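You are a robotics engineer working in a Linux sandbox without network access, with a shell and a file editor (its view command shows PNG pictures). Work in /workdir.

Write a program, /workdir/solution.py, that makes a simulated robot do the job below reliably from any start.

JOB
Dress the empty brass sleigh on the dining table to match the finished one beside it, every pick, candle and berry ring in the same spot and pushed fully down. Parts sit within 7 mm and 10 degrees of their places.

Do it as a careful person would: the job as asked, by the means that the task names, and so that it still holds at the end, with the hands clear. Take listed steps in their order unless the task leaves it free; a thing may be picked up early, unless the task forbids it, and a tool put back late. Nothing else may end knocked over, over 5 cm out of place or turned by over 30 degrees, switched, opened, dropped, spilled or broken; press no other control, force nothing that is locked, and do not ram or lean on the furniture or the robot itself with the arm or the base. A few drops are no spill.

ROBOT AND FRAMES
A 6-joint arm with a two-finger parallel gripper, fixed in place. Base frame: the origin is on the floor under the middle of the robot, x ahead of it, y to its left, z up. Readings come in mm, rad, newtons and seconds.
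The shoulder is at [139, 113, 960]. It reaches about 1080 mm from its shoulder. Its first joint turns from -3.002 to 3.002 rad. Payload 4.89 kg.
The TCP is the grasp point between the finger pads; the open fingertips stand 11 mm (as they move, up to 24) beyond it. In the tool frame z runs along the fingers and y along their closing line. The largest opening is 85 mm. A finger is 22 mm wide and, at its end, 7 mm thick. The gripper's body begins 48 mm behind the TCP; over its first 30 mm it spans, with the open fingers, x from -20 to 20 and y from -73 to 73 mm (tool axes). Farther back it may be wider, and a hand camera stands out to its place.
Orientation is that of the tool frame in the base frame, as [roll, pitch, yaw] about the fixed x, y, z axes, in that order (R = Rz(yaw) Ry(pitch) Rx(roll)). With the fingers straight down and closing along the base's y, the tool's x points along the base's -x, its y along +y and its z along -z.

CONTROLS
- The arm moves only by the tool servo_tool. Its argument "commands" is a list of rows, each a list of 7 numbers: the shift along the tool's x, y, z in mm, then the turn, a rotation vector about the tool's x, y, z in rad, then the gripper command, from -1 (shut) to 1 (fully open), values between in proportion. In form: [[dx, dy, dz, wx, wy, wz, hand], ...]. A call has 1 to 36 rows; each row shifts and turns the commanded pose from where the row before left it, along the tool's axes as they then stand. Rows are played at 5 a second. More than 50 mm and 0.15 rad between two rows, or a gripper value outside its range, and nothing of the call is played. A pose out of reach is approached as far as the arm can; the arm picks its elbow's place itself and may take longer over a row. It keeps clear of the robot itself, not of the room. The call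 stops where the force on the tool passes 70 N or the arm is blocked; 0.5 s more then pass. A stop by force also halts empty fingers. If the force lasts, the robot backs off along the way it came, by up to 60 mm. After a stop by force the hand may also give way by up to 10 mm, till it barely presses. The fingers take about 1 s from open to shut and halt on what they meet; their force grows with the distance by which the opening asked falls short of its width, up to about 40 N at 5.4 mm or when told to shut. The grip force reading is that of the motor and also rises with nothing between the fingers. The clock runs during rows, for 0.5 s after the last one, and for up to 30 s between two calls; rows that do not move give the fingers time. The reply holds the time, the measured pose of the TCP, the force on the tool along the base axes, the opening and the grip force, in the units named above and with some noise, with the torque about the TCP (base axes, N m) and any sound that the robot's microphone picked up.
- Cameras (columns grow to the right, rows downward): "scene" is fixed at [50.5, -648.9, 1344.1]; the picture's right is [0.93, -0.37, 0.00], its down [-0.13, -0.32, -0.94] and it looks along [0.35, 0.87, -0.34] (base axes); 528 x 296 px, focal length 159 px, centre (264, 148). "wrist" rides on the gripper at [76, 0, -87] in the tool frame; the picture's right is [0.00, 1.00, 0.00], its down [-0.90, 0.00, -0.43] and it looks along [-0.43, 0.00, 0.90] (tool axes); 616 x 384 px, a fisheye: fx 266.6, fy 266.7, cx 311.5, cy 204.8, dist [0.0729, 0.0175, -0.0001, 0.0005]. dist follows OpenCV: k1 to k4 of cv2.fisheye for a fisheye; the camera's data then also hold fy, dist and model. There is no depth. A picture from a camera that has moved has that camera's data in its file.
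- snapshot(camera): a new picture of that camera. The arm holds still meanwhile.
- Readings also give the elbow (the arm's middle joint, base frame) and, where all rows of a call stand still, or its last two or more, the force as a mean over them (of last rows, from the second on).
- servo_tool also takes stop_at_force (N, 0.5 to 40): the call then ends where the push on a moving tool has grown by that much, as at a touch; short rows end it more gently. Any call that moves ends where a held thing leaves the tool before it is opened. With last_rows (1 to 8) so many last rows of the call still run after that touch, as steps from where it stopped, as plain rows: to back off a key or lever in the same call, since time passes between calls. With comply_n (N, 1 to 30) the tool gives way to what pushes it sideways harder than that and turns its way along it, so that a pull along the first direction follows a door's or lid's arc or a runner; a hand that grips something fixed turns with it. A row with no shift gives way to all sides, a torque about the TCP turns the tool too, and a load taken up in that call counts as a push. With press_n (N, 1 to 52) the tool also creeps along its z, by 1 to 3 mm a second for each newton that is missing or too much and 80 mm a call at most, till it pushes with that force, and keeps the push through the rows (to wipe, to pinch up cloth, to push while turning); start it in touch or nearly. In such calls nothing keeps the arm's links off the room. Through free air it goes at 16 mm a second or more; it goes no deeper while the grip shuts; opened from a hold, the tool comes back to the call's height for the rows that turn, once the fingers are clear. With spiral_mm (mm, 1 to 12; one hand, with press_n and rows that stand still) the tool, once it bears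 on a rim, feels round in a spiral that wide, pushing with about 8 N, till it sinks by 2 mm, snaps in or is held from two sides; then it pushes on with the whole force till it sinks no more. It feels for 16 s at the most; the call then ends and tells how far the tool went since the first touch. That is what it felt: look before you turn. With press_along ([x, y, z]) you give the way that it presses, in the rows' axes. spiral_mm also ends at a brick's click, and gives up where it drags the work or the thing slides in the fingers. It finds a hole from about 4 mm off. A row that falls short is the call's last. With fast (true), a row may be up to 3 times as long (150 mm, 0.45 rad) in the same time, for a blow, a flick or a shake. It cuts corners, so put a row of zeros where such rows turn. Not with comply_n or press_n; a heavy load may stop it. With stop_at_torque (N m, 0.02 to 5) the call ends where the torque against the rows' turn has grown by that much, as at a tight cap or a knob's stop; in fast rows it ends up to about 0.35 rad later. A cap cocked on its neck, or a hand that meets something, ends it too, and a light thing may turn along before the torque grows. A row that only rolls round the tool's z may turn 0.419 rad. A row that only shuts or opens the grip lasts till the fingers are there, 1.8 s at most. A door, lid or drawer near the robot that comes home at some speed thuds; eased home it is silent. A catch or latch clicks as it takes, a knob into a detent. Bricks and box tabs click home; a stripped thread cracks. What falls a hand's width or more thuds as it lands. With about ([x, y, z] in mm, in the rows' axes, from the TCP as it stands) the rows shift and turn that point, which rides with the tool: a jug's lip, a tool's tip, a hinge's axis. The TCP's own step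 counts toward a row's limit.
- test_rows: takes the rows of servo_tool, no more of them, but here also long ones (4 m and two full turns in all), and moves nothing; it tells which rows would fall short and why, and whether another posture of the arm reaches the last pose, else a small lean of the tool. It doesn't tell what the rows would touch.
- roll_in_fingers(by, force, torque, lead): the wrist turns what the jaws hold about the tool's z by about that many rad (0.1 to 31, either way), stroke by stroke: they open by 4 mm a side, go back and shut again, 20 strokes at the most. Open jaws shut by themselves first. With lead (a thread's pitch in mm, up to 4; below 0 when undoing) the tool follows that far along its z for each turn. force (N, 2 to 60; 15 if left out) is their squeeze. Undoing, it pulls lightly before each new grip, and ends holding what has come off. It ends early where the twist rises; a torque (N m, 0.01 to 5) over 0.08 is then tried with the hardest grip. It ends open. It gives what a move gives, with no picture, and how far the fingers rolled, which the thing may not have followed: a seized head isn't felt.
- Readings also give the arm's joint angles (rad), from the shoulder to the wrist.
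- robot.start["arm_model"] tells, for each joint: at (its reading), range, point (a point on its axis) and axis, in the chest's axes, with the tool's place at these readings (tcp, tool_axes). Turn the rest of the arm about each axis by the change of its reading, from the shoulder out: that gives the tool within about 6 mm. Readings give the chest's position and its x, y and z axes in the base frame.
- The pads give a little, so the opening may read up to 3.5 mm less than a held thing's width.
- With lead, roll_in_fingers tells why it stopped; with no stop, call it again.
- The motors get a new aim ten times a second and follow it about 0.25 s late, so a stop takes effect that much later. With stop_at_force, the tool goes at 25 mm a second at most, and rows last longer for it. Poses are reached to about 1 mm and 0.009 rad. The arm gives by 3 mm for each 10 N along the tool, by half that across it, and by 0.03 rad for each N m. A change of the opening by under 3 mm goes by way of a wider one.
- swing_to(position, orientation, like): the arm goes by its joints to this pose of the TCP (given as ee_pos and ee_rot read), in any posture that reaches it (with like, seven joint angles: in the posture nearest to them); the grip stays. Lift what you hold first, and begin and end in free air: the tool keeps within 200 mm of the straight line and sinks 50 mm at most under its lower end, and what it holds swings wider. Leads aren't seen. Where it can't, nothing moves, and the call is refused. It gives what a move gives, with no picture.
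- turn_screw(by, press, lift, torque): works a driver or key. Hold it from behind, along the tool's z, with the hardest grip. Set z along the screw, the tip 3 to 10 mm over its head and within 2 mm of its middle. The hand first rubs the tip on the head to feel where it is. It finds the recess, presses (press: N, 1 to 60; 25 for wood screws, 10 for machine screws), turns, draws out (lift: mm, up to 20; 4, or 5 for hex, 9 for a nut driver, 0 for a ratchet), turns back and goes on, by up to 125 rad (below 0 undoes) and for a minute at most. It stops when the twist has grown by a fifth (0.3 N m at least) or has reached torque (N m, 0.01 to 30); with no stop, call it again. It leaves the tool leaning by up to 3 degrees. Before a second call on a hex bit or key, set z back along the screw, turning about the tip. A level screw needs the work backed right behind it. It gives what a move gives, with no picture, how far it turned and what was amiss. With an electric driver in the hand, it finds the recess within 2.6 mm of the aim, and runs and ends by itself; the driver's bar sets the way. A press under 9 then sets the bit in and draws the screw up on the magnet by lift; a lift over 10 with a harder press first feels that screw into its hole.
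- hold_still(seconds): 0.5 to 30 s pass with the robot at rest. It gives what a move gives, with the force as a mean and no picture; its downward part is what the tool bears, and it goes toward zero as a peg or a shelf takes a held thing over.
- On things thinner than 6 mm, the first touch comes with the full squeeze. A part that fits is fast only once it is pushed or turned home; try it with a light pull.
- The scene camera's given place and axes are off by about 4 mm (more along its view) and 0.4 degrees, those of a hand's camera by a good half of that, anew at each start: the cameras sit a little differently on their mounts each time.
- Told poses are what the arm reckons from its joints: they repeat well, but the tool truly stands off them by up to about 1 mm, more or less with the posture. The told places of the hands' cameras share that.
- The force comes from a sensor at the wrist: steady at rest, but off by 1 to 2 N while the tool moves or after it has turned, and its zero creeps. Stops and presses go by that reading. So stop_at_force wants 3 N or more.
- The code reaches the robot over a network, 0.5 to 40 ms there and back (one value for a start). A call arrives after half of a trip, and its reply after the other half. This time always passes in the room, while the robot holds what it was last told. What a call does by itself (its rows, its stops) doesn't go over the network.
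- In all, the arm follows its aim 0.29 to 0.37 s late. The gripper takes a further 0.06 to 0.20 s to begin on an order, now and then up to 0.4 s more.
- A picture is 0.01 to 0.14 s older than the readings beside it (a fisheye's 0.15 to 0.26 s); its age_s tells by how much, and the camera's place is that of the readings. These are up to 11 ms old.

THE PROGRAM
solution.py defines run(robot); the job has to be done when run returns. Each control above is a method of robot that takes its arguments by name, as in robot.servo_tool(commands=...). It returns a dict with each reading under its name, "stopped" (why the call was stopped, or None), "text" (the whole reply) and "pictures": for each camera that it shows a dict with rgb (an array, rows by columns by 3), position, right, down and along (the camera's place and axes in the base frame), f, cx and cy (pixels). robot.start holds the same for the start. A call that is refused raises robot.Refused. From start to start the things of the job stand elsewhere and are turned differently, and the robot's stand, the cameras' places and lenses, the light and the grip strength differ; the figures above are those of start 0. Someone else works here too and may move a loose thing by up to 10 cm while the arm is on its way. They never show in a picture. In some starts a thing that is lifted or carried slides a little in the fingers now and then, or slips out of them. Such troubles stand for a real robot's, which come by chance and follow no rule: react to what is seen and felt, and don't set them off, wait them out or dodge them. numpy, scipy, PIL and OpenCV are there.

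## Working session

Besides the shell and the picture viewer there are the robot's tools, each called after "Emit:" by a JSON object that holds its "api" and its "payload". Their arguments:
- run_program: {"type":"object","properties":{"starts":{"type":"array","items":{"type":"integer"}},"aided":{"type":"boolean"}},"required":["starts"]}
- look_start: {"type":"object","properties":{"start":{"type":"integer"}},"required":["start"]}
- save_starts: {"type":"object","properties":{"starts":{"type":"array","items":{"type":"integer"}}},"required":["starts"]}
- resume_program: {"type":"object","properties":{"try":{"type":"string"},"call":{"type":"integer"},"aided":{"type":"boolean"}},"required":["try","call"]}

Start 0 reads:
t: 0.0
ee_pos: [578.9, -200.5, 1103.6]
ee_rot: [-3.142, 0.002, -3.142]
wrist_force: [0.0, 0.0, 0.0]
wrist_torque: [0.0, 0.0, 0.0]
opening: 85.1
grip_force: 0.1
joint angles: [-0.613, 0.117, 0.0, 1.548, 1.665, 1.571, -0.611]
elbow: [105.1, -23.0, 1382.1]
chest position: [-0.0, 0.0, 960.0]
chest axes: [[1.0, -0.0002, 0.0], [0.0002, 1.0, 0.0], [0.0, 0.0, 1.0]]
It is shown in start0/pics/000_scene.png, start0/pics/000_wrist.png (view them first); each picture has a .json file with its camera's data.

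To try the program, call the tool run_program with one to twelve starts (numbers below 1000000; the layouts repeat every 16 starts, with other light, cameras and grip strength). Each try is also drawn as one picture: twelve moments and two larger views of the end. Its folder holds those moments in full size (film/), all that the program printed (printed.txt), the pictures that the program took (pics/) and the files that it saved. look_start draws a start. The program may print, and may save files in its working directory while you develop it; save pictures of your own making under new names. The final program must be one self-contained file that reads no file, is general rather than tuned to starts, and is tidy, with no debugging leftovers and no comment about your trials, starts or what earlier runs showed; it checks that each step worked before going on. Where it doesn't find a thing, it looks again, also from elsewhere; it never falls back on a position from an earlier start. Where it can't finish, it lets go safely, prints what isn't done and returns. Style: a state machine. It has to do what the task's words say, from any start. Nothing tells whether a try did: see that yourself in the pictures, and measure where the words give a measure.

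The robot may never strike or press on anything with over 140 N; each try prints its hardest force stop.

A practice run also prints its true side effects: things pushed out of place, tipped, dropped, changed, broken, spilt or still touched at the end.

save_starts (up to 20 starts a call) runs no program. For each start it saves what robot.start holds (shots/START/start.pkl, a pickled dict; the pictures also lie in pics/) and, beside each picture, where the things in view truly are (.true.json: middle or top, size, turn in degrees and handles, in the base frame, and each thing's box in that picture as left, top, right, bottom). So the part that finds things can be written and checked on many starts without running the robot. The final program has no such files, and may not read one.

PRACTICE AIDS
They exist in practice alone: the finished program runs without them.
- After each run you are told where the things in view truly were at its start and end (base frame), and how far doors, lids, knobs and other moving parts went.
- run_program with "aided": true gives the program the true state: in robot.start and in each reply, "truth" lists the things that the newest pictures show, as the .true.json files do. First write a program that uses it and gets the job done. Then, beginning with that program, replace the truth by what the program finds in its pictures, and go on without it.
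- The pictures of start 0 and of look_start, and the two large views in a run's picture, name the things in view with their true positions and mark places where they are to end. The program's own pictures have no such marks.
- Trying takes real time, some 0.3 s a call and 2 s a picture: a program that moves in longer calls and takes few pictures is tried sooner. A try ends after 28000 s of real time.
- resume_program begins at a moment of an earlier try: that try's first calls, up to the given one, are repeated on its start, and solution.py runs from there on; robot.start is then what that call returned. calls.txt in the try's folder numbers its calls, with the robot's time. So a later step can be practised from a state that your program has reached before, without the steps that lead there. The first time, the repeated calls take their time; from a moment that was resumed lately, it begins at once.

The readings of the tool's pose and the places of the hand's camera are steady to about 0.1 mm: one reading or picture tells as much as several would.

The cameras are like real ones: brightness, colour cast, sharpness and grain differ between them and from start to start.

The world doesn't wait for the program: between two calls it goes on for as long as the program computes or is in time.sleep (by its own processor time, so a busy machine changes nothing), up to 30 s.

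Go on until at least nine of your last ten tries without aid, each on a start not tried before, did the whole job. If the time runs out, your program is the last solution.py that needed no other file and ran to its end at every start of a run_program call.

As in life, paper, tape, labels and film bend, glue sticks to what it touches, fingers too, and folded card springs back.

```bash
cd /workdir; ls -laR . | head -50; cat start0/pics/*.json; nproc; free -g; python3 -c "import cv2, scipy, numpy, sys; print(cv2.__version__, scipy.__version__, numpy.__version__, sys.version)"; pip list 2>/dev/null
```

```text
.:
total 16
drwxr-xr-x  4 agent agent 4096 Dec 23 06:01 .
drwxr-xr-x 22 root  root  4096 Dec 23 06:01 ..
drwxr-xr-x  2 agent agent 4096 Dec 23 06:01 pics
drwxr-xr-x  3 agent agent 4096 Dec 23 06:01 start0

./pics:
total 8
drwxr-xr-x 2 agent agent 4096 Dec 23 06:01 .
drwxr-xr-x 4 agent agent 4096 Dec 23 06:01 ..

./start0:
total 12
drwxr-xr-x 3 agent agent 4096 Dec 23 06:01 .
drwxr-xr-x 4 agent agent 4096 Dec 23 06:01 ..
drwxr-xr-x 2 agent agent 4096 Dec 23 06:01 pics

./start0/pics:
total 596
drwxr-xr-x 2 agent agent   4096 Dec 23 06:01 .
drwxr-xr-x 3 agent agent   4096 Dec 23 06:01 ..
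-rw-r--r-- 1 agent agent    194 Jan  1  1970 000_scene.json
-rw-r--r-- 1 agent agent 271955 Jan  1  1970 000_scene.png
-rw-r--r-- 1 agent agent    272 Jan  1  1970 000_wrist.json
-rw-r--r-- 1 agent agent 317077 Jan  1  1970 000_wrist.png
{"position": [50.5, -648.9, 1344.1], "right": [0.93, -0.3675, 0.0], "down": [-0.1263, -0.3196, -0.9391], "along": [0.3451, 0.8734, -0.3437], "f": 158.7, "cx": 264.0, "cy": 148.0, "age_s": 0.062}{"position": [503.0, -200.8, 1191.3], "right": [0.0004, 1.0, -0.0004], "down": [0.9026, -0.0002, 0.4306], "along": [0.4306, -0.0005, -0.9026], "f": 266.6, "cx": 311.5, "cy": 204.8, "fy": 266.7, "dist": [0.0729, 0.0175, -0.0001, 0.0005], "model": "fisheye", "age_s": 0.174}2
               total        used        free      shared  buff/cache   available
Mem:               3           0           3           0           0           3
Swap:              0           0           0
4.12.0 1.16.1 2.3.5 3.13.15 (main, Aug  5 2026, 12:25:43) [GCC 15.3.0]
```

View /workdir/start0/pics/000_scene.png

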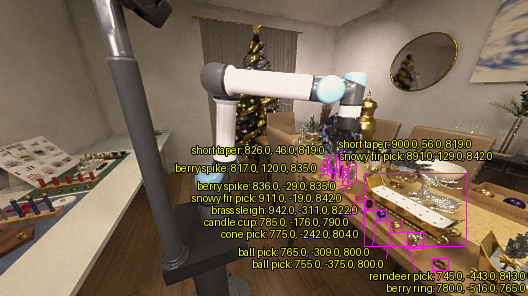

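View /workdir/start0/pics/000_wrist.png

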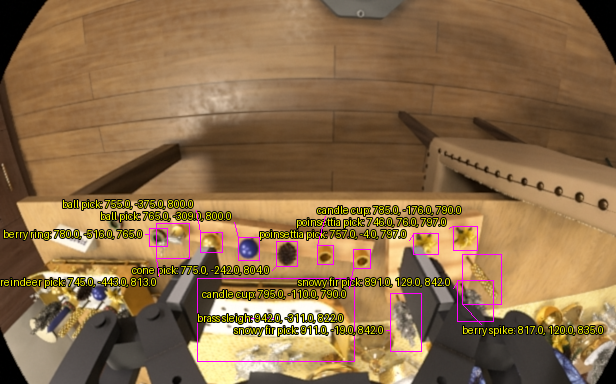

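Emit:
{"api": "save_starts", "payload": {"starts": [0,1,2,3,4,5,6,7,8,9,10,11,12,13,14,15]}}

```text
shots/0: start.pkl, pics/000_scene.true.json, pics/000_wrist.true.json
shots/1: start.pkl, pics/000_scene.true.json, pics/000_wrist.true.json
shots/2: start.pkl, pics/000_scene.true.json, pics/000_wrist.true.json
shots/3: start.pkl, pics/000_scene.true.json, pics/000_wrist.true.json
shots/4: start.pkl, pics/000_scene.true.json, pics/000_wrist.true.json
shots/5: start.pkl, pics/000_scene.true.json, pics/000_wrist.true.json
shots/6: start.pkl, pics/000_scene.true.json, pics/000_wrist.true.json
shots/7: start.pkl, pics/000_scene.true.json, pics/000_wrist.true.json
shots/8: start.pkl, pics/000_scene.true.json, pics/000_wrist.true.json
shots/9: start.pkl, pics/000_scene.true.json, pics/000_wrist.true.json
shots/10: start.pkl, pics/000_scene.true.json, pics/000_wrist.true.json
shots/11: start.pkl, pics/000_scene.true.json, pics/000_wrist.true.json
shots/12: start.pkl, pics/000_scene.true.json, pics/000_wrist.true.json
shots/13: start.pkl, pics/000_scene.true.json, pics/000_wrist.true.json
shots/14: start.pkl, pics/000_scene.true.json, pics/000_wrist.true.json
shots/15: start.pkl, pics/000_scene.true.json, pics/000_wrist.true.json
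```

Emit:
{"api": "look_start", "payload": {"start": 1}}

```text
t: 0.0
ee_pos: [522.9, -233.3, 1101.9]
ee_rot: [-3.142, 0.0, 3.141]
wrist_force: [0.0, 0.0, 0.0]
wrist_torque: [0.0, 0.0, 0.0]
opening: 85.1
grip_force: 0.0
joint angles: [-0.728, 0.026, 0.0, 1.649, 1.676, 1.571, -0.73]
elbow: [73.0, -2.1, 1385.1]
chest position: [-0.1, -0.1, 960.0]
chest axes: [[1.0, -0.0002, 0.0], [0.0002, 1.0, 0.0], [0.0, 0.0, 1.0]]
pictures: runs/002_start1/pics/000_scene.png, runs/002_start1/pics/000_wrist.png
```

```bash
cd /workdir; ls -R shots/0 runs; cat shots/0/pics/000_scene.true.json; echo; cat shots/0/pics/000_wrist.true.json; python3 -c "
import pickle
d=pickle.load(open('shots/0/start.pkl','rb'))
for k,v in d.items():
    if k!='pictures': print(k, v)
for k,v in d['pictures'].items(): print(k, {a:b for a,b in v.items() if a!='rgb'})
"
```

```text
runs:
002_start1

runs/002_start1:
pics

runs/002_start1/pics:
000_scene.json
000_scene.png
000_wrist.json
000_wrist.png

shots/0:
pics
start.pkl

shots/0/pics:
000_scene.json
000_scene.png
000_scene.true.json
000_wrist.json
000_wrist.png
000_wrist.true.json
{"time_s": 0.0, "things": [{"name": "brass sleigh", "centre": [942.0, -311.0, 822.0], "size": [362.0, 118.0, 125.0], "yaw": -90.0, "tilt": 0, "foot_top_z": [760.0, 885.0], "box": [364, 173, 466, 246]}, {"name": "poinsettia pick", "centre": [746.0, 76.0, 797.0], "size": [45.0, 45.0, 64.0], "yaw": -82.0, "tilt": 0, "foot_top_z": [765.0, 829.0]}, {"name": "poinsettia pick", "centre": [757.0, -4.0, 797.0], "size": [45.0, 45.0, 64.0], "yaw": -82.0, "tilt": 0, "foot_top_z": [765.0, 829.0]}, {"name": "berry spike", "centre": [817.0, 120.0, 835.0], "size": [18.0, 18.0, 140.0], "yaw": -82.0, "tilt": 1, "foot_top_z": [765.0, 905.0], "box": [323, 159, 327, 174]}, {"name": "berry spike",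 "centre": [836.0, -29.0, 835.0], "size": [18.0, 18.0, 140.0], "yaw": -82.0, "tilt": 1, "foot_top_z": [765.0, 905.0], "box": [342, 168, 347, 185]}, {"name": "snowy fir pick", "centre": [891.0, 129.0, 842.0], "size": [40.0, 40.0, 153.0], "yaw": -82.0, "tilt": 1, "foot_top_z": [764.0, 919.0], "box": [329, 155, 336, 172]}, {"name": "short taper", "centre": [826.0, 46.0, 819.0], "size": [18.0, 18.0, 108.0], "yaw": -82.0, "tilt": 0, "foot_top_z": [765.0, 873.0], "box": [331, 167, 335, 180]}, {"name": "short taper", "centre": [900.0, 56.0, 819.0], "size": [18.0, 18.0, 108.0], "yaw": -82.0, "tilt": 0, "foot_top_z": [765.0, 873.0], "box": [339, 165, 343, 177]}, {"name": "snowy fir pick", "centre": [911.0, -19.0, 842.0], "size": [40.0, 40.0, 153.0], "yaw": -82.0, "tilt": 1, "foot_top_z": [764.0, 919.0], "box": [348, 163, 356, 182]}, {"name": "candle cup", "centre": [795.0, -110.0, 790.0], "size": [27.0, 27.0, 49.0], "yaw": -98.0, "tilt": 0, "foot_top_z": [766.0, 815.0]}, {"name": "candle cup", "centre": [785.0, -176.0, 790.0], "size": [27.0, 27.0, 49.0], "yaw": -98.0, "tilt": 0, "foot_top_z": [766.0, 815.0], "box": [355, 195, 361, 202]}, {"name": "cone pick", "centre": [775.0, -242.0, 804.0], "size": [35.0, 35.0, 77.0], "yaw": -98.0, "tilt": 0, "foot_top_z": [766.0, 843.0], "box": [365, 199, 373, 210]}, {"name": "ball pick", "centre": [765.0, -309.0, 800.0], "size": [36.0, 36.0, 68.0], "yaw": -98.0, "tilt": 0, "foot_top_z": [766.0, 834.0], "box": [376, 210, 386, 220]}, {"name": "ball pick", "centre": [755.0, -375.0, 800.0], "size": [36.0, 36.0, 68.0], "yaw": -98.0, "tilt": 0, "foot_top_z": [766.0, 834.0], "box": [390, 221, 402, 232]}, {"name": "reindeer pick", "centre": [745.0, -443.0, 813.0], "size": [35.0, 30.0, 95.0], "yaw": -98.0, "tilt": 2, "foot_top_z": [766.0, 861.0], "box":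 [407, 232, 423, 248]}, {"name": "berry ring", "centre": [780.0, -516.0, 765.0], "size": [36.0, 36.0, 10.0], "yaw": 164.0, "tilt": 0, "foot_top_z": [760.0, 770.0], "box": [432, 258, 448, 270]}]}
{"time_s": 0.0, "things": [{"name": "brass sleigh", "centre": [942.0, -311.0, 822.0], "size": [362.0, 118.0, 125.0], "yaw": -90.0, "tilt": 0, "foot_top_z": [760.0, 885.0], "box": [197, 278, 354, 361]}, {"name": "poinsettia pick", "centre": [746.0, 76.0, 797.0], "size": [45.0, 45.0, 64.0], "yaw": -82.0, "tilt": 0, "foot_top_z": [765.0, 829.0], "box": [453, 226, 477, 250]}, {"name": "poinsettia pick", "centre": [757.0, -4.0, 797.0], "size": [45.0, 45.0, 64.0], "yaw": -82.0, "tilt": 0, "foot_top_z": [765.0, 829.0], "box": [413, 233, 438, 254]}, {"name": "berry spike", "centre": [817.0, 120.0, 835.0], "size": [18.0, 18.0, 140.0], "yaw": -82.0, "tilt": 1, "foot_top_z": [765.0, 905.0], "box": [462, 254, 501, 304]}, {"name": "berry spike", "centre": [836.0, -29.0, 835.0], "size": [18.0, 18.0, 140.0], "yaw": -82.0, "tilt": 1, "foot_top_z": [765.0, 905.0]}, {"name": "snowy fir pick", "centre": [891.0, 129.0, 842.0], "size": [40.0, 40.0, 153.0], "yaw": -82.0, "tilt": 1, "foot_top_z": [764.0, 919.0], "box": [457, 280, 493, 321]}, {"name": "short taper", "centre": [826.0, 46.0, 819.0], "size": [18.0, 18.0, 108.0], "yaw": -82.0, "tilt": 0, "foot_top_z": [765.0, 873.0]}, {"name": "short taper", "centre": [900.0, 56.0, 819.0], "size": [18.0, 18.0, 108.0], "yaw": -82.0, "tilt": 0, "foot_top_z": [765.0, 873.0]}, {"name": "snowy fir pick", "centre": [911.0, -19.0, 842.0], "size": [40.0, 40.0, 153.0], "yaw": -82.0, "tilt": 1, "foot_top_z": [764.0, 919.0], "box": [390, 293, 421, 351]}, {"name": "candle cup", "centre": [795.0, -110.0, 790.0], "size": [27.0, 27.0, 49.0], "yaw": -98.0, "tilt": 0, "foot_top_z":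 [766.0, 815.0], "box": [353, 249, 370, 268]}, {"name": "candle cup", "centre": [785.0, -176.0, 790.0], "size": [27.0, 27.0, 49.0], "yaw": -98.0, "tilt": 0, "foot_top_z": [766.0, 815.0], "box": [317, 245, 333, 264]}, {"name": "cone pick", "centre": [775.0, -242.0, 804.0], "size": [35.0, 35.0, 77.0], "yaw": -98.0, "tilt": 0, "foot_top_z": [766.0, 843.0], "box": [276, 241, 297, 266]}, {"name": "ball pick", "centre": [765.0, -309.0, 800.0], "size": [36.0, 36.0, 68.0], "yaw": -98.0, "tilt": 0, "foot_top_z": [766.0, 834.0], "box": [238, 237, 259, 260]}, {"name": "ball pick", "centre": [755.0, -375.0, 800.0], "size": [36.0, 36.0, 68.0], "yaw": -98.0, "tilt": 0, "foot_top_z": [766.0, 834.0], "box": [200, 232, 222, 252]}, {"name": "reindeer pick", "centre": [745.0, -443.0, 813.0], "size": [35.0, 30.0, 95.0], "yaw": -98.0, "tilt": 2, "foot_top_z": [766.0, 861.0], "box": [156, 223, 189, 258]}, {"name": "berry ring", "centre": [780.0, -516.0, 765.0], "size": [36.0, 36.0, 10.0], "yaw": 164.0, "tilt": 0, "foot_top_z": [760.0, 770.0], "box": [149, 228, 167, 246]}]}stopped None
text t: 0.0
ee_pos: [578.9, -200.5, 1103.6]
ee_rot: [-3.142, 0.002, -3.142]
wrist_force: [0.0, 0.0, 0.0]
wrist_torque: [0.0, 0.0, 0.0]
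opening: 85.1
grip_force: 0.1
joint angles: [-0.613, 0.117, 0.0, 1.548, 1.665, 1.571, -0.611]
elbow: [105.1, -23.0, 1382.1]
chest position: [-0.0, 0.0, 960.0]
chest axes: [[1.0, -0.0002, 0.0], [0.0002, 1.0, 0.0], [0.0, 0.0, 1.0]]
t 0.0
ee_pos [578.9, -200.5, 1103.6]
ee_rot [-3.142, 0.002, -3.142]
wrist_force [0.0, 0.0, 0.0]
wrist_torque [0.0, 0.0, 0.0]
opening 85.1
grip_force 0.1
joint angles [-0.613, 0.117, 0.0, 1.548, 1.665, 1.571, -0.611]
elbow [105.1, -23.0, 1382.1]
chest position [-0.0, 0.0, 960.0]
chest axes [[1.0, -0.0002, 0.0], [0.0002, 1.0, 0.0], [0.0, 0.0, 1.0]]
arm_model {'at': [-0.61191, 0.11676, 0.0, 1.54741, 1.66522, 1.57045, -0.61174], 'range': [[-2.96706, 2.96706], [-1.65806, 1.95477], [0.0, 0.0], [0.03491, 2.86234], [-1.15192, 4.76475], [-2.96706, 2.96706], [-3.05433, 3.05433]], 'point': [[60.0, 0.0, 0.0], [139.3, 113.0, 0.0], [139.3, 113.0, 0.0], [104.6, -22.7, 422.1], [424.0, -246.9, 385.5], [497.0, -142.9, 385.5], [578.9, -200.4, 285.6]], 'axis': [[0.0, 0.0, 1.0], [0.5744, 0.8186, 0.0], [0.0, 0.0, 0.0], [0.5744, 0.8186, 0.0], [-0.5744, -0.8186, 0.0], [-0.8186, 0.5744, -0.001], [0.001, -0.0004, -1.0]], 'slides': [False, False, False, False, False, False, False], 'tcp': [579.1, -200.5, 143.6], 'tool_axes': [[-1.0, 0.0002, -0.001], [0.0002, 1.0, -0.0004], [0.001, -0.0004, -1.0]]}
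scene {'position': array([  50.5, -648.9, 1344.1]), 'right': array([ 0.93  , -0.3675,  0.    ]), 'down': array([-0.1263, -0.3196, -0.9391]), 'along': array([ 0.3451,  0.8734, -0.3437]), 'f': 158.7, 'cx': 264.0, 'cy': 148.0, 'age_s': 0.062}
wrist {'position': array([ 503. , -200.8, 1191.3]), 'right': array([ 4.e-04,  1.e+00, -4.e-04]), 'down': array([ 9.026e-01, -2.000e-04,  4.306e-01]), 'along': array([ 4.306e-01, -5.000e-04, -9.026e-01]), 'f': 266.6, 'cx': 311.5, 'cy': 204.8, 'fy': 266.7, 'dist': array([ 0.0729,  0.0175, -0.0001,  0.0005]), 'model': 'fisheye', 'age_s': 0.174}
```

View /workdir/runs/002_start1/pics/000_wrist.png

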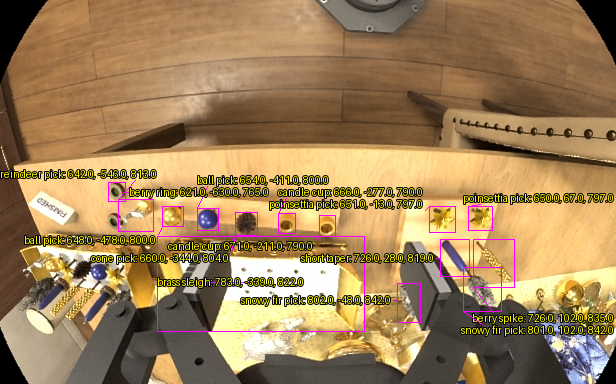

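```bash
cd /workdir; mkdir -p v; cat > mont.py <<'E'
import sys, cv2, numpy as np
def mont(files, out, cols=2, scale=1.0, crop=None, labels=None):
    ims=[]
    for i,f in enumerate(files):
        im=cv2.imread(f) if isinstance(f,str) else f
        if crop: im=im[crop[1]:crop[3],crop[0]:crop[2]]
        im=cv2.resize(im,None,fx=scale,fy=scale,interpolation=cv2.INTER_CUBIC)
        cv2.putText(im,str(labels[i] if labels else i),(5,18),0,0.6,(0,255,0),2)
        ims.append(im)
    h=max(i.shape[0] for i in ims); w=max(i.shape[1] for i in ims)
    ims=[cv2.copyMakeBorder(i,0,h-i.shape[0],0,w-i.shape[1],0) for i in ims]
    while len(ims)%cols: ims.append(np.zeros_like(ims[0]))
    cv2.imwrite(out,np.vstack([np.hstack(ims[i:i+cols]) for i in range(0,len(ims),cols)]))
if __name__=='__main__':
    mont(sys.argv[4:],sys.argv[1],int(sys.argv[2]),float(sys.argv[3]))
E
python3 -c "
from mont import *
mont([f'shots/{i}/pics/000_wrist.png' for i in range(16)],'v/all_w.png',3,1.05,crop=(0,130,616,384))
"
python3 - <<'E'
import json,pickle
for s in range(16):
    d=pickle.load(open(f'/workdir/shots/{s}/start.pkl','rb'))
    T={}
    for c in ('scene','wrist'):
        for t in json.load(open(f'/workdir/shots/{s}/pics/000_{c}.true.json'))['things']:
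            T[(t['name'],tuple(t['centre']))]=t
    print(s,d['ee_pos'],len(T), d['pictures']['wrist']['f'],d['pictures']['scene']['position'])
    print('   ','; '.join(f"{t['name']} {[int(x) for x in t['centre']]} {int(t['yaw'])}" for t in T.values()) if s<4 else [ (t['name'],t['centre'],t['yaw'],t['size']) for t in T.values() if 'sleigh' in t['name'] or 'ring' in t['name']])
E
```

```text
0 [578.9, -200.5, 1103.6] 16 266.6 [  50.5 -648.9 1344.1]
    brass sleigh [942, -311, 822] -90; poinsettia pick [746, 76, 797] -82; poinsettia pick [757, -4, 797] -82; berry spike [817, 120, 835] -82; berry spike [836, -29, 835] -82; snowy fir pick [891, 129, 842] -82; short taper [826, 46, 819] -82; short taper [900, 56, 819] -82; snowy fir pick [911, -19, 842] -82; candle cup [795, -110, 790] -98; candle cup [785, -176, 790] -98; cone pick [775, -242, 804] -98; ball pick [765, -309, 800] -98; ball pick [755, -375, 800] -98; reindeer pick [745, -443, 813] -98; berry ring [780, -516, 765] 164
1 [522.9, -233.3, 1101.9] 16 266.6 [ 401.  -649.9 1343.8]
    brass sleigh [783, -339, 822] -91; poinsettia pick [650, 67, 797] -90; poinsettia pick [651, -13, 797] -90; berry spike [726, 102, 835] -90; berry spike [727, -48, 835] -90; snowy fir pick [801, 102, 842] -90; short taper [726, 28, 819] -90; short taper [801, 28, 819] -90; snowy fir pick [802, -48, 842] -90; candle cup [671, -211, 790] -95; candle cup [666, -277, 790] -95; cone pick [660, -344, 804] -95; ball pick [654, -411, 800] -95; ball pick [648, -478, 800] -95; reindeer pick [642, -546, 813] -95; berry ring [621, -630, 765] 79
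2 [602.5, -24.3, 1135.9] 16 266.6 [ 220.3 -648.9 1343.9]
    brass sleigh [916, -199, 822] -82; poinsettia pick [764, 161, 797] -77; poinsettia pick [782, 83, 797] -77; berry spike [830, 212, 835] -77; berry spike [863, 66, 835] -77; snowy fir pick [903, 229, 842] -77; short taper [846, 139, 819] -77; short taper [919, 156, 819] -77; snowy fir pick [937, 83, 842] -77; candle cup [789, -18, 790] -95; candle cup [783, -85, 790] -95; cone pick [778, -152, 804] -95; ball pick [772, -219, 800] -95; ball pick [766, -285, 800] -95; reindeer pick [760, -354, 813] -95; berry ring [795, -433, 765] -174
3 [594.0, -114.7, 1135.9] 16 266.6 [ 220.9 -649.7 1343.7]
    brass sleigh [886, -292, 822] -85; poinsettia pick [731, 110, 797] -96; poinsettia pick [722, 30, 797] -96; berry spike [810, 136, 835] -96; berry spike [794, -13, 835] -96; snowy fir pick [884, 128, 842] -96; short taper [801, 62, 819] -96; short taper [876, 54, 819] -96; snowy fir pick [869, -21, 842] -96; candle cup [734, -92, 790] -91; candle cup [733, -159, 790] -91; cone pick [732, -226, 804] -91; ball pick [730, -293, 800] -91; ball pick [729, -360, 800] -91; reindeer pick [728, -429, 813] -91; berry ring [756, -593, 765] 17
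4 [279.6, -381.2, 1138.4] 16 266.6 [ 399.9 -499.6 1503.3]
    [('brass sleigh', [756.0, -258.0, 822.0], -91.0, [362.0, 118.0, 125.0]), ('berry ring', [671.0, -511.0, 765.0], -59.0, [36.0, 36.0, 10.0])]
5 [488.5, 103.2, 1105.5] 16 266.6 [ 220.6 -499.1 1343.7]
    [('brass sleigh', [855.0, -216.0, 822.0], -102.0, [362.0, 118.0, 125.0]), ('berry ring', [737.0, -492.0, 765.0], 57.0, [36.0, 36.0, 10.0])]
6 [590.2, -15.4, 1133.6] 16 266.6 [ 1480.4 -1537.7  1741.2]
    [('brass sleigh', [810.0, -288.0, 822.0], -86.0, [362.0, 118.0, 125.0]), ('berry ring', [708.0, -537.0, 765.0], -88.0, [36.0, 36.0, 10.0])]
7 [521.3, 206.3, 1099.0] 16 266.6 [  50.5 -648.9 1344.1]
    [('brass sleigh', [857.0, -232.0, 822.0], -86.0, [362.0, 118.0, 125.0]), ('berry ring', [706.0, -507.0, 765.0], 167.0, [36.0, 36.0, 10.0])]
8 [366.7, -303.8, 1073.5] 16 266.6 [ 220.6 -649.3 1343.7]
    [('brass sleigh', [904.0, -220.0, 822.0], -93.0, [362.0, 118.0, 125.0]), ('berry ring', [748.0, -489.0, 765.0], -24.0, [36.0, 36.0, 10.0])]
9 [520.6, 207.7, 1091.8] 16 266.6 [ 220.6 -499.3 1343.6]
    [('brass sleigh', [799.0, -346.0, 822.0], -86.0, [362.0, 118.0, 125.0]), ('berry ring', [682.0, -577.0, 765.0], -83.0, [36.0, 36.0, 10.0])]
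10 [295.5, -485.6, 1054.9] 16 266.6 [1558.4 1259.8 1975. ]
    [('brass sleigh', [854.0, -340.0, 822.0], -98.0, [362.0, 118.0, 125.0]), ('berry ring', [717.0, -530.0, 765.0], -28.0, [36.0, 36.0, 10.0])]
11 [611.8, 156.6, 1131.0] 16 266.6 [ 220.7 -499.3 1343.9]
    [('brass sleigh', [838.0, -238.0, 822.0], -95.0, [362.0, 118.0, 125.0]), ('berry ring', [848.0, -462.0, 765.0], 84.0, [36.0, 36.0, 10.0])]
12 [390.3, -255.7, 1142.4] 16 266.6 [ 221.  -649.5 1343.9]
    [('brass sleigh', [838.0, -239.0, 822.0], -85.0, [362.0, 118.0, 125.0]), ('berry ring', [756.0, -496.0, 765.0], -100.0, [36.0, 36.0, 10.0])]
13 [442.4, -443.1, 1066.5] 16 266.6 [ 220.4  499.1 1503.7]
    [('brass sleigh', [830.0, -240.0, 822.0], 95.0, [362.0, 118.0, 125.0]), ('berry ring', [670.0, -445.0, 765.0], -90.0, [36.0, 36.0, 10.0])]
14 [415.8, -163.3, 1109.9] 16 266.6 [ 220.2 -649.1 1343.6]
    [('brass sleigh', [784.0, -303.0, 822.0], -88.0, [362.0, 118.0, 125.0]), ('berry ring', [614.0, -580.0, 765.0], -179.0, [36.0, 36.0, 10.0])]
15 [481.4, -287.1, 1137.4] 16 266.6 [ 1557.3 -1191.7  2107.4]
    [('brass sleigh', [830.0, -253.0, 822.0], -88.0, [362.0, 118.0, 125.0]), ('berry ring', [674.0, -475.0, 765.0], -78.0, [36.0, 36.0, 10.0])]
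```

View /workdir/v/all_w.png

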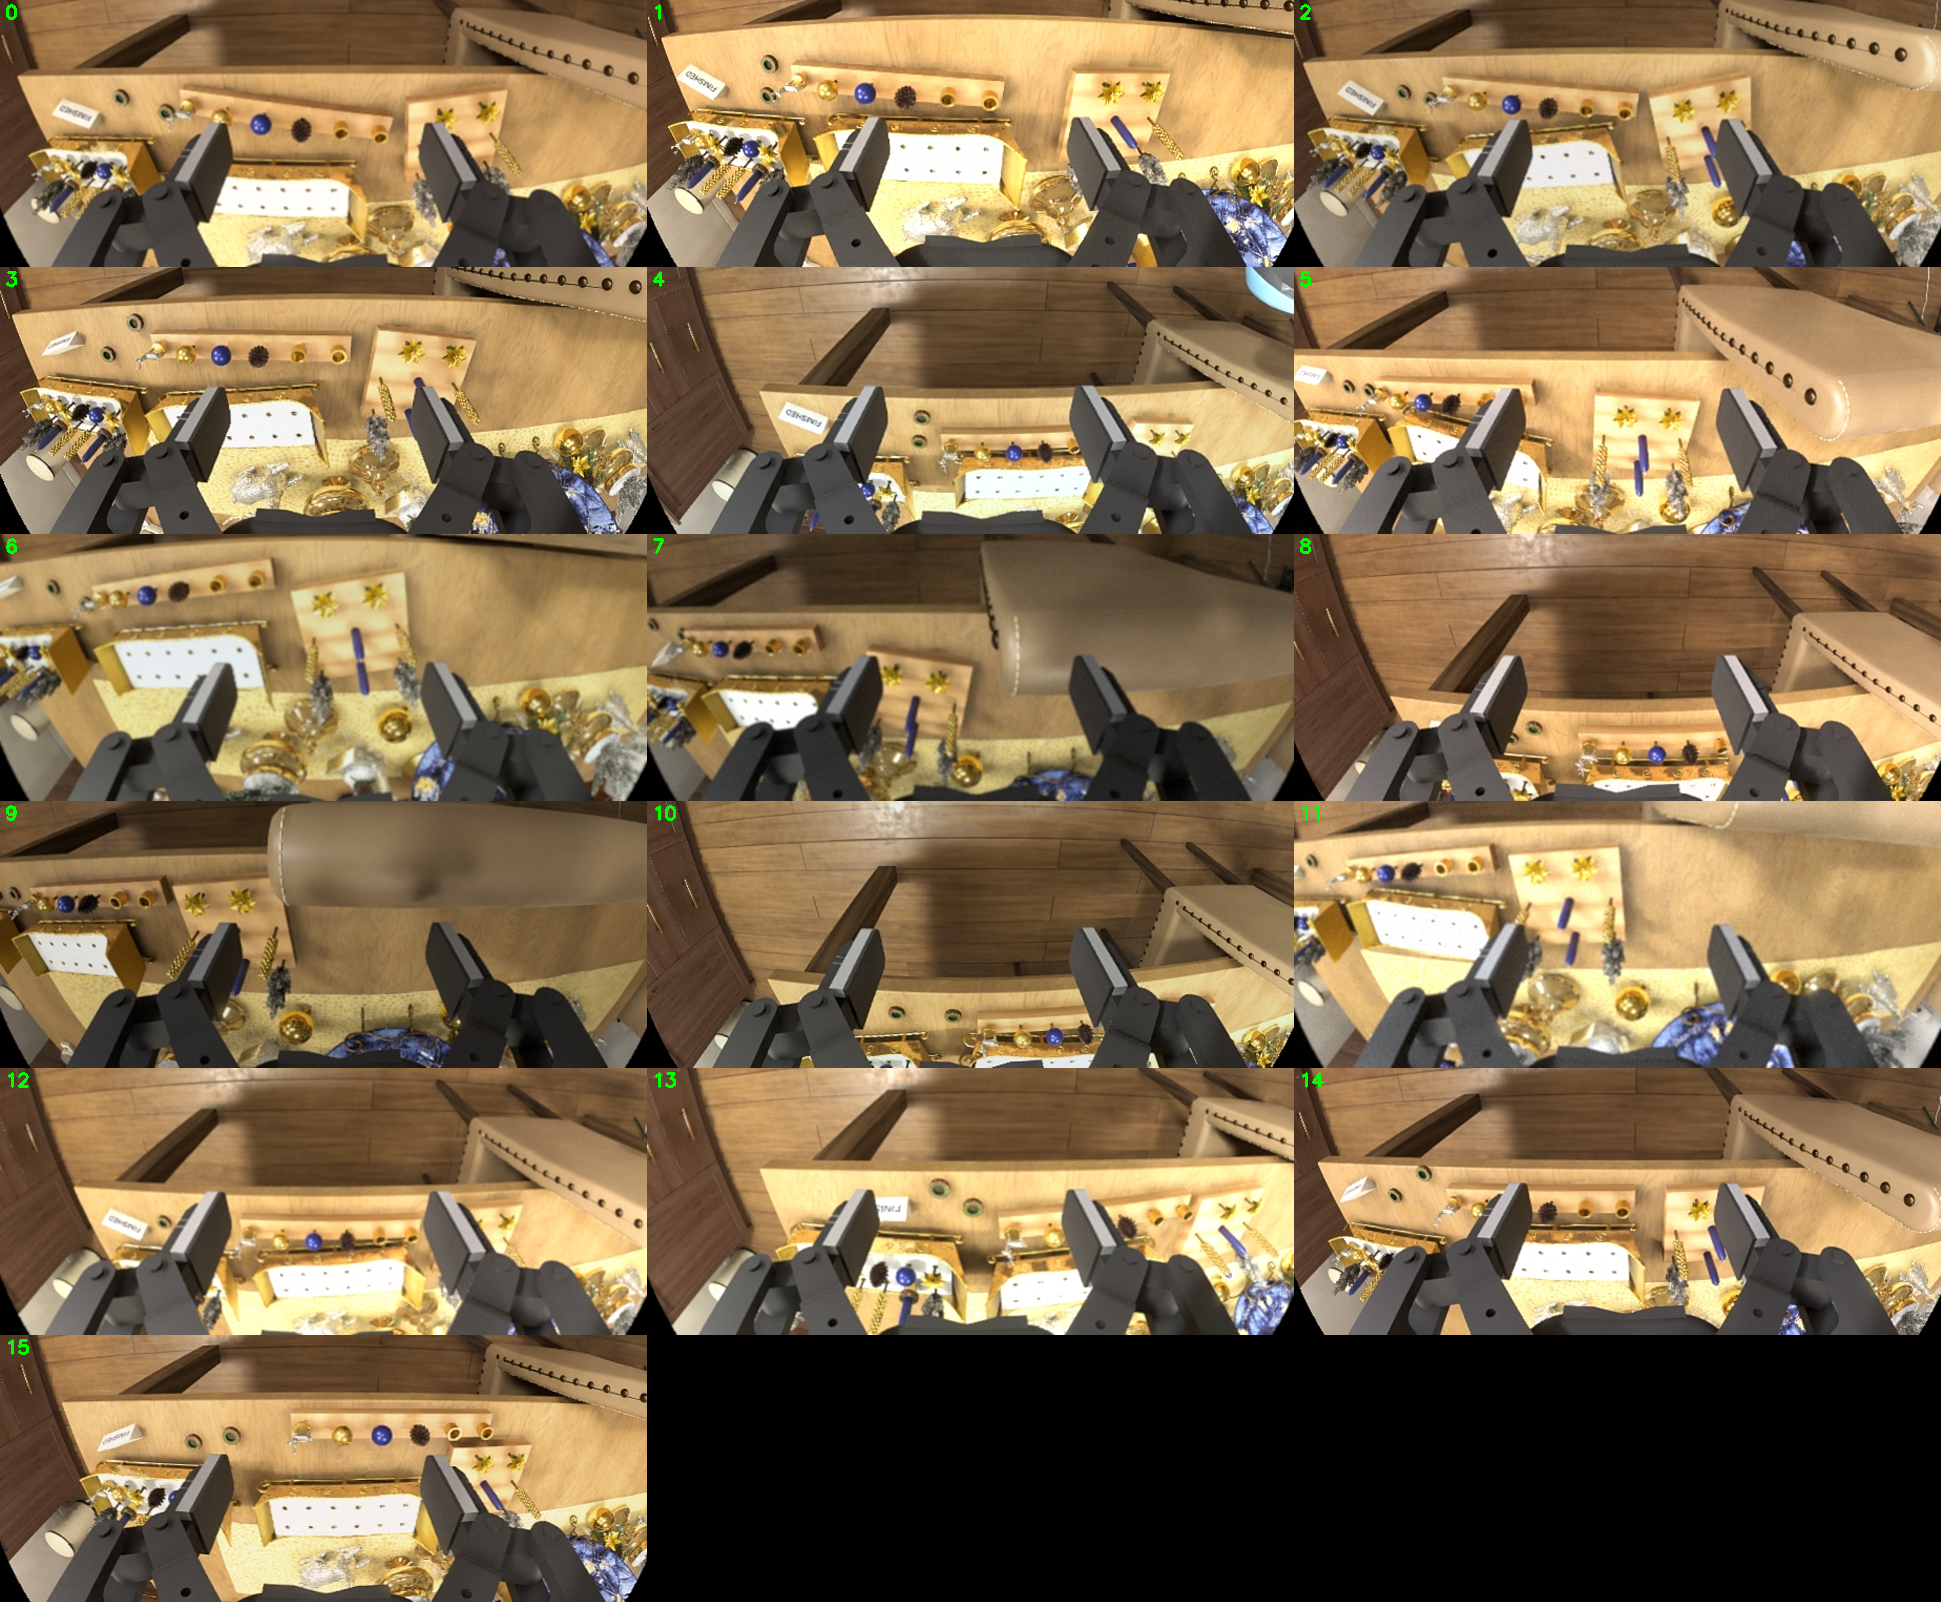

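```bash
cd /workdir; cat > solution.py <<'E'
import numpy as np, pickle, json
from scipy.spatial.transform import Rotation as Rot
def R_of(r): return Rot.from_euler('xyz',r['ee_rot']).as_matrix()
DOWN=np.diag([-1.,1,-1])
def orient(yaw=0,pitch=0):
    return Rot.from_euler('z',yaw,degrees=True).as_matrix()@Rot.from_euler('y',pitch,degrees=True).as_matrix()@DOWN
def run(robot):
    st={'r':robot.start}
    def move(p,R,g=1):
        r=st['r']; p0=np.array(r['ee_pos']); R0=R_of(r)
        rv=Rot.from_matrix(R0.T@R).as_rotvec(); d=np.array(p)-p0
        n=int(max(1,np.ceil(np.linalg.norm(d)/45),np.ceil(np.linalg.norm(rv)/0.14)))
        rows=[];Rk=R0
        for k in range(n):
            rows.append([*(Rk.T@d/n),*(rv/n),g]); Rk=Rk@Rot.from_rotvec(rv/n).as_matrix()
        st['r']=robot.servo_tool(commands=[[float(x) for x in r] for r in rows])
        print(np.round(p),st['r']['text'], list(st['r'].keys()), list(st['r'].get('pictures',{}).keys()))
    shots=[]
    def snap():
        r=robot.snapshot(camera='wrist'); shots.append(r); print(r['text']); 
        print(json.dumps(r.get('truth')))
    p=robot.start['ee_pos']
    move([p[0],p[1],1150],DOWN)
    for p,yaw,pit in [([750,-200,1150],0,25),([850,-300,1100],0,25),([850,-650,1100],0,25),([930,-650,1050],0,25),([800,-650,1000],0,0),([700,-650,930],0,-25),([750,-650,1050],0,0),([780,-310,1000],0,0),([900,-310,950],0,25),([700,-310,930],0,0),([700,-450,900],0,0),([700,-150,900],0,0),([700,-150,1000],0,0),([760,30,1000],0,0)]:
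        move(p,orient(yaw,pit)); snap()
    pickle.dump(shots,open('survey.pkl','wb'))
E
```

```text
(no output)
```

Emit:
{"api": "run_program", "payload": {"starts": [0], "aided": true}}

```text
start 0: the program ran to its end; ended at 25 s after 29 calls; force stops 0; side effects: none; picture: runs/003_start0/film.png
truly, at the start (base frame, mm): brass sleigh middle [942.0, -311.0, 822.0], turned -90.0 degrees; poinsettia pick middle [746.0, 76.0, 797.0], turned -82.0 degrees; poinsettia pick middle [757.0, -4.0, 797.0], turned -82.0 degrees; berry spike middle [817.0, 120.0, 835.0], turned -82.0 degrees; berry spike middle [836.0, -29.0, 835.0], turned -82.0 degrees; snowy fir pick middle [891.0, 129.0, 842.0], turned -82.0 degrees; short taper middle [826.0, 46.0, 819.0], turned -82.0 degrees; short taper middle [900.0, 56.0, 819.0], turned -82.0 degrees; snowy fir pick middle [911.0, -19.0, 842.0], turned -82.0 degrees; candle cup middle [795.0, -110.0, 790.0], turned -98.0 degrees; candle cup middle [785.0, -176.0, 790.0], turned -98.0 degrees; cone pick middle [775.0, -242.0, 804.0], turned -98.0 degrees; ball pick middle [765.0, -309.0, 800.0], turned -98.0 degrees; ball pick middle [755.0, -375.0, 800.0], turned -98.0 degrees; reindeer pick middle [745.0, -443.0, 813.0], turned -98.0 degrees; berry ring middle [780.0, -516.0, 765.0], turned 164.0 degrees
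truly, at the end (base frame, mm): brass sleigh middle [942.0, -311.0, 822.0], turned -90.0 degrees; poinsettia pick middle [746.0, 76.0, 797.0], turned -82.0 degrees; poinsettia pick middle [757.0, -4.0, 797.0], turned -82.0 degrees; berry spike middle [817.0, 120.0, 835.0], turned -82.0 degrees; berry spike middle [836.0, -29.0, 835.0], turned -82.0 degrees; snowy fir pick middle [891.0, 129.0, 842.0], turned -82.0 degrees; short taper middle [826.0, 46.0, 819.0], turned -82.0 degrees; short taper middle [900.0, 56.0, 819.0], turned -82.0 degrees; snowy fir pick middle [911.0, -19.0, 842.0], turned -82.0 degrees; candle cup middle [795.0, -110.0, 790.0], turned -98.0 degrees; candle cup middle [785.0, -176.0, 790.0], turned -98.0 degrees; cone pick middle [775.0, -242.0, 804.0], turned -98.0 degrees; ball pick middle [765.0, -309.0, 800.0], turned -98.0 degrees; ball pick middle [755.0, -375.0, 800.0], turned -98.0 degrees; reindeer pick middle [745.0, -443.0, 813.0], turned -98.0 degrees; berry ring middle [780.0, -516.0, 765.0], turned 164.0 degrees
 'text', 't', 'ee_pos', 'ee_rot', 'wrist_force', 'wrist_torque', 'opening', 'grip_force', 'joint angles', 'elbow', "joints allow a turn about the tool's z of", 'chest position', 'chest axes', 'truth', 'pictures'] []
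taken
[{"name": "brass sleigh", "centre": [942.0, -311.0, 822.0], "size": [362.0, 118.0, 125.0], "yaw": -90.0, "tilt": 0, "foot_top_z": [760.0, 885.0]}, {"name": "poinsettia pick", "centre": [746.0, 76.0, 797.0], "size": [45.0, 45.0, 64.0], "yaw": -82.0, "tilt": 0, "foot_top_z": [765.0, 829.0]}, {"name": "poinsettia pick", "centre": [757.0, -4.0, 797.0], "size": [45.0, 45.0, 64.0], "yaw": -82.0, "tilt": 0, "foot_top_z": [765.0, 829.0]}, {"name": "berry spike", "centre": [817.0, 120.0, 835.0], "size": [18.0, 18.0, 140.0], "yaw": -82.0, "tilt": 1, "foot_top_z": [765.0, 905.0]}, {"name": "berry spike", "centre": [836.0, -29.0, 835.0], "size": [18.0, 18.0, 140.0], "yaw": -82.0, "tilt": 1, "foot_top_z": [765.0, 905.0]}, {"name": "snowy fir pick", "centre": [891.0, 129.0, 842.0], "size": [40.0, 40.0, 153.0], "yaw": -82.0, "tilt": 1, "foot_top_z": [764.0, 919.0]}, {"name": "short taper", "centre": [826.0, 46.0, 819.0], "size": [18.0, 18.0, 108.0], "yaw": -82.0, "tilt": 0, "foot_top_z": [765.0, 873.0]}, {"name": "short taper", "centre": [900.0, 56.0, 819.0], "size": [18.0, 18.0, 108.0], "yaw": -82.0, "tilt": 0, "foot_top_z": [765.0, 873.0]}, {"name": "snowy fir pick", "centre": [911.0, -19.0, 842.0], "size": [40.0, 40.0, 153.0], "yaw": -82.0, "tilt": 1, "foot_top_z": [764.0, 919.0]}, {"name": "candle cup", "centre": [795.0, -110.0, 790.0], "size": [27.0, 27.0, 49.0], "yaw": -98.0, "tilt": 0, "foot_top_z": [766.0, 815.0]}, {"name": "candle cup", "centre": [785.0, -176.0, 790.0], "size": [27.0, 27.0, 49.0], "yaw": -98.0, "tilt": 0, "foot_top_z": [766.0, 815.0]}, {"name": "cone pick", "centre": [775.0, -242.0, 804.0], "size": [35.0, 35.0, 77.0], "yaw": -98.0, "tilt": 0, "foot_top_z": [766.0, 843.0]}, {"name": "ball pick", "centre": [765.0, -309.0, 800.0], "size": [36.0, 36.0, 68.0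], "yaw": -98.0, "tilt": 0, "foot_top_z": [766.0, 834.0]}, {"name": "ball pick", "centre": [755.0, -375.0, 800.0], "size": [36.0, 36.0, 68.0], "yaw": -98.0, "tilt": 0, "foot_top_z": [766.0, 834.0]}, {"name": "reindeer pick", "centre": [745.0, -443.0, 813.0], "size": [35.0, 30.0, 95.0], "yaw": -98.0, "tilt": 2, "foot_top_z": [766.0, 861.0]}, {"name": "berry ring", "centre": [780.0, -516.0, 765.0], "size": [36.0, 36.0, 10.0], "yaw": 164.0, "tilt": 0, "foot_top_z": [760.0, 770.0]}]
```

```bash
cd /workdir; ls runs/003_start0 runs/003_start0/*/; cat runs/003_start0/calls.txt | cut -c1-200 | head; grep -v '^\[{' runs/003_start0/printed.txt | head -60; python3 -c "
from mont import *
import glob
f=sorted(glob.glob('runs/003_start0/pics/*wrist.png'))
print(f)
mont(f[-14:-8],'v/a.png',2,1.5); mont(f[-8:],'v/b.png',2,1.5)"
```

```text
runs/003_start0:
calls.txt
film
film.png
pics
printed.txt
solution.py
survey.pkl

runs/003_start0/film/:
00_0s.png
01_0s.png
02_6s.png
03_6s.png
04_13s.png
05_13s.png
06_18s.png
07_18s.png
08_24s.png
09_24s.png
10_25s.png
11_25s.png

runs/003_start0/pics/:
000_scene.json
000_scene.png
000_wrist.json
000_wrist.png
003_wrist.json
003_wrist.png
005_wrist.json
005_wrist.png
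007_wrist.json
007_wrist.png
010_wrist.json
010_wrist.png
012_wrist.json
012_wrist.png
014_wrist.json
014_wrist.png
017_wrist.json
017_wrist.png
019_wrist.json
019_wrist.png
021_wrist.json
021_wrist.png
024_wrist.json
024_wrist.png
026_wrist.json
026_wrist.png
028_wrist.json
028_wrist.png
031_wrist.json
031_wrist.png
033_wrist.json
033_wrist.png
1 1.1 s servo_tool
2 2.8 s servo_tool
3 2.8 s snapshot
4 3.7 s servo_tool
5 3.7 s snapshot
6 4.6 s servo_tool
7 4.6 s snapshot
8 5.5 s servo_tool
9 5.5 s snapshot
10 7.8 s servo_tool
[ 579. -200. 1150.] t: 1.1
ee_pos: [579.0, -200.3, 1149.9]
ee_rot: [-3.142, 0.002, -3.142]
wrist_force: [-0.1, -0.6, -0.5]
wrist_torque: [0.08, -0.02, 0.0]
opening: 85.1
grip_force: 0.1
joint angles: [-0.613, 0.112, 0.0, 1.435, 1.548, 1.571, -0.611]
elbow: [103.1, -22.0, 1381.9]
joints allow a turn about the tool's z of: [3.665, -2.443]
chest position: [-0.0, 0.0, 960.0]
chest axes: [[1.0, 0.0, 0.0], [0.0, 1.0, 0.0], [0.0, 0.0, 1.0]] ['stopped', 'text', 't', 'ee_pos', 'ee_rot', 'wrist_force', 'wrist_torque', 'opening', 'grip_force', 'joint angles', 'elbow', "joints allow a turn about the tool's z of", 'chest position', 'chest axes', 'truth', 'pictures'] []
[ 750 -200 1150] t: 2.8
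ee_pos: [731.1, -199.4, 1149.0]
ee_rot: [-3.14, -0.389, -3.14]
wrist_force: [0.1, 0.7, 0.9]
wrist_torque: [-0.12, -0.04, 0.08]
opening: 85.1
grip_force: 0.0
joint angles: [-0.426, 0.965, 0.0, 0.052, 0.661, 1.731, -0.4]
elbow: [381.0, -138.0, 1201.9]
out of reach, approached as far as the arm can: row 4 (row 4: joint 3 at its end (1 is at the shoulder); short by 19.0 mm and 0.052 rad)
joints allow a turn about the tool's z of: [3.316, -2.618]
chest position: [0.1, 0.0, 960.0]
chest axes: [[1.0, 0.0001, 0.0], [-0.0001, 1.0, 0.0], [0.0, 0.0, 1.0]] ['stopped', 'text', 't', 'ee_pos', 'ee_rot', 'wrist_force', 'wrist_torque', 'opening', 'grip_force', 'joint angles', 'elbow', 'out of reach, approached as far as the arm can', "joints allow a turn about the tool's z of", 'chest position', 'chest axes', 'truth', 'pictures'] []
taken
[ 850 -300 1100] t: 3.7
ee_pos: [731.2, -201.1, 1147.8]
ee_rot: [-3.14, -0.389, -3.14]
wrist_force: [-0.1, 0.2, 0.6]
wrist_torque: [-0.04, -0.05, 0.06]
opening: 85.1
grip_force: 0.1
joint angles: [-0.428, 0.976, 0.0, 0.035, 0.653, 1.73, -0.4]
elbow: [383.1, -140.0, 1197.9]
out of reach, approached as far as the arm can: row 1 (row 1: joint 3 at its end (1 is at the shoulder); short by 39.0 mm and 0.017 rad)
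joints allow a turn about the tool's z of: [3.316, -2.618]
chest position: [-0.0, 0.0, 960.0]
chest axes: [[1.0, 0.0, 0.0], [0.0, 1.0, 0.0], [0.0, 0.0, 1.0]] ['stopped', 'text', 't', 'ee_pos', 'ee_rot', 'wrist_force', 'wrist_torque', 'opening', 'grip_force', 'joint angles', 'elbow', 'out of reach, approached as far as the arm can', "joints allow a turn about the tool's z of", 'chest position', 'chest axes', 'truth', 'pictures'] []
taken
[ 850 -650 1100] t: 4.6
ee_pos: [731.6, -205.8, 1146.3]
ee_rot: [-3.14, -0.388, -3.14]
wrist_force: [0.3, 1.1, 0.8]
wrist_torque: [-0.15, -0.01, 0.09]
opening: 85.1
grip_force: 0.1
joint angles: [-0.433, 0.984, 0.0, 0.021, 0.651, 1.733, -0.407]
elbow: [384.1, -142.0, 1195.0]
out of reach, approached as far as the arm can: row 1 (row 1: joint 3 at its end (1 is at the shoulder); short by 38.0 mm and 0.0 rad)
joints allow a turn about the tool's z of: [3.316, -2.618]
chest position: [-0.0, 0.0, 960.0]
chest axes: [[1.0, 0.0, 0.0], [0.0, 1.0, 0.0], [0.0, 0.0, 1.0]] ['stopped', 'text', 't', 'ee_pos', 'ee_rot', 'wrist_force', 'wrist_torque', 'opening', 'grip_force', 'joint angles', 'elbow', 'out of reach, approached as far as the arm can', "joints allow a turn about the tool's z of", 'chest position', 'chest axes', 'truth', 'pictures'] []
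taken
[ 930 -650 1050] t: 5.5
ee_pos: [732.8, -210.6, 1144.4]
ee_rot: [-3.138, -0.384, -3.14]
wrist_force: [0.2, 0.8, 0.7]
wrist_torque: [-0.12, -0.01, 0.08]
opening: 85.1
['runs/003_start0/pics/000_wrist.png', 'runs/003_start0/pics/003_wrist.png', 'runs/003_start0/pics/005_wrist.png', 'runs/003_start0/pics/007_wrist.png', 'runs/003_start0/pics/010_wrist.png', 'runs/003_start0/pics/012_wrist.png', 'runs/003_start0/pics/014_wrist.png', 'runs/003_start0/pics/017_wrist.png', 'runs/003_start0/pics/019_wrist.png', 'runs/003_start0/pics/021_wrist.png', 'runs/003_start0/pics/024_wrist.png', 'runs/003_start0/pics/026_wrist.png', 'runs/003_start0/pics/028_wrist.png', 'runs/003_start0/pics/031_wrist.png', 'runs/003_start0/pics/033_wrist.png']
```

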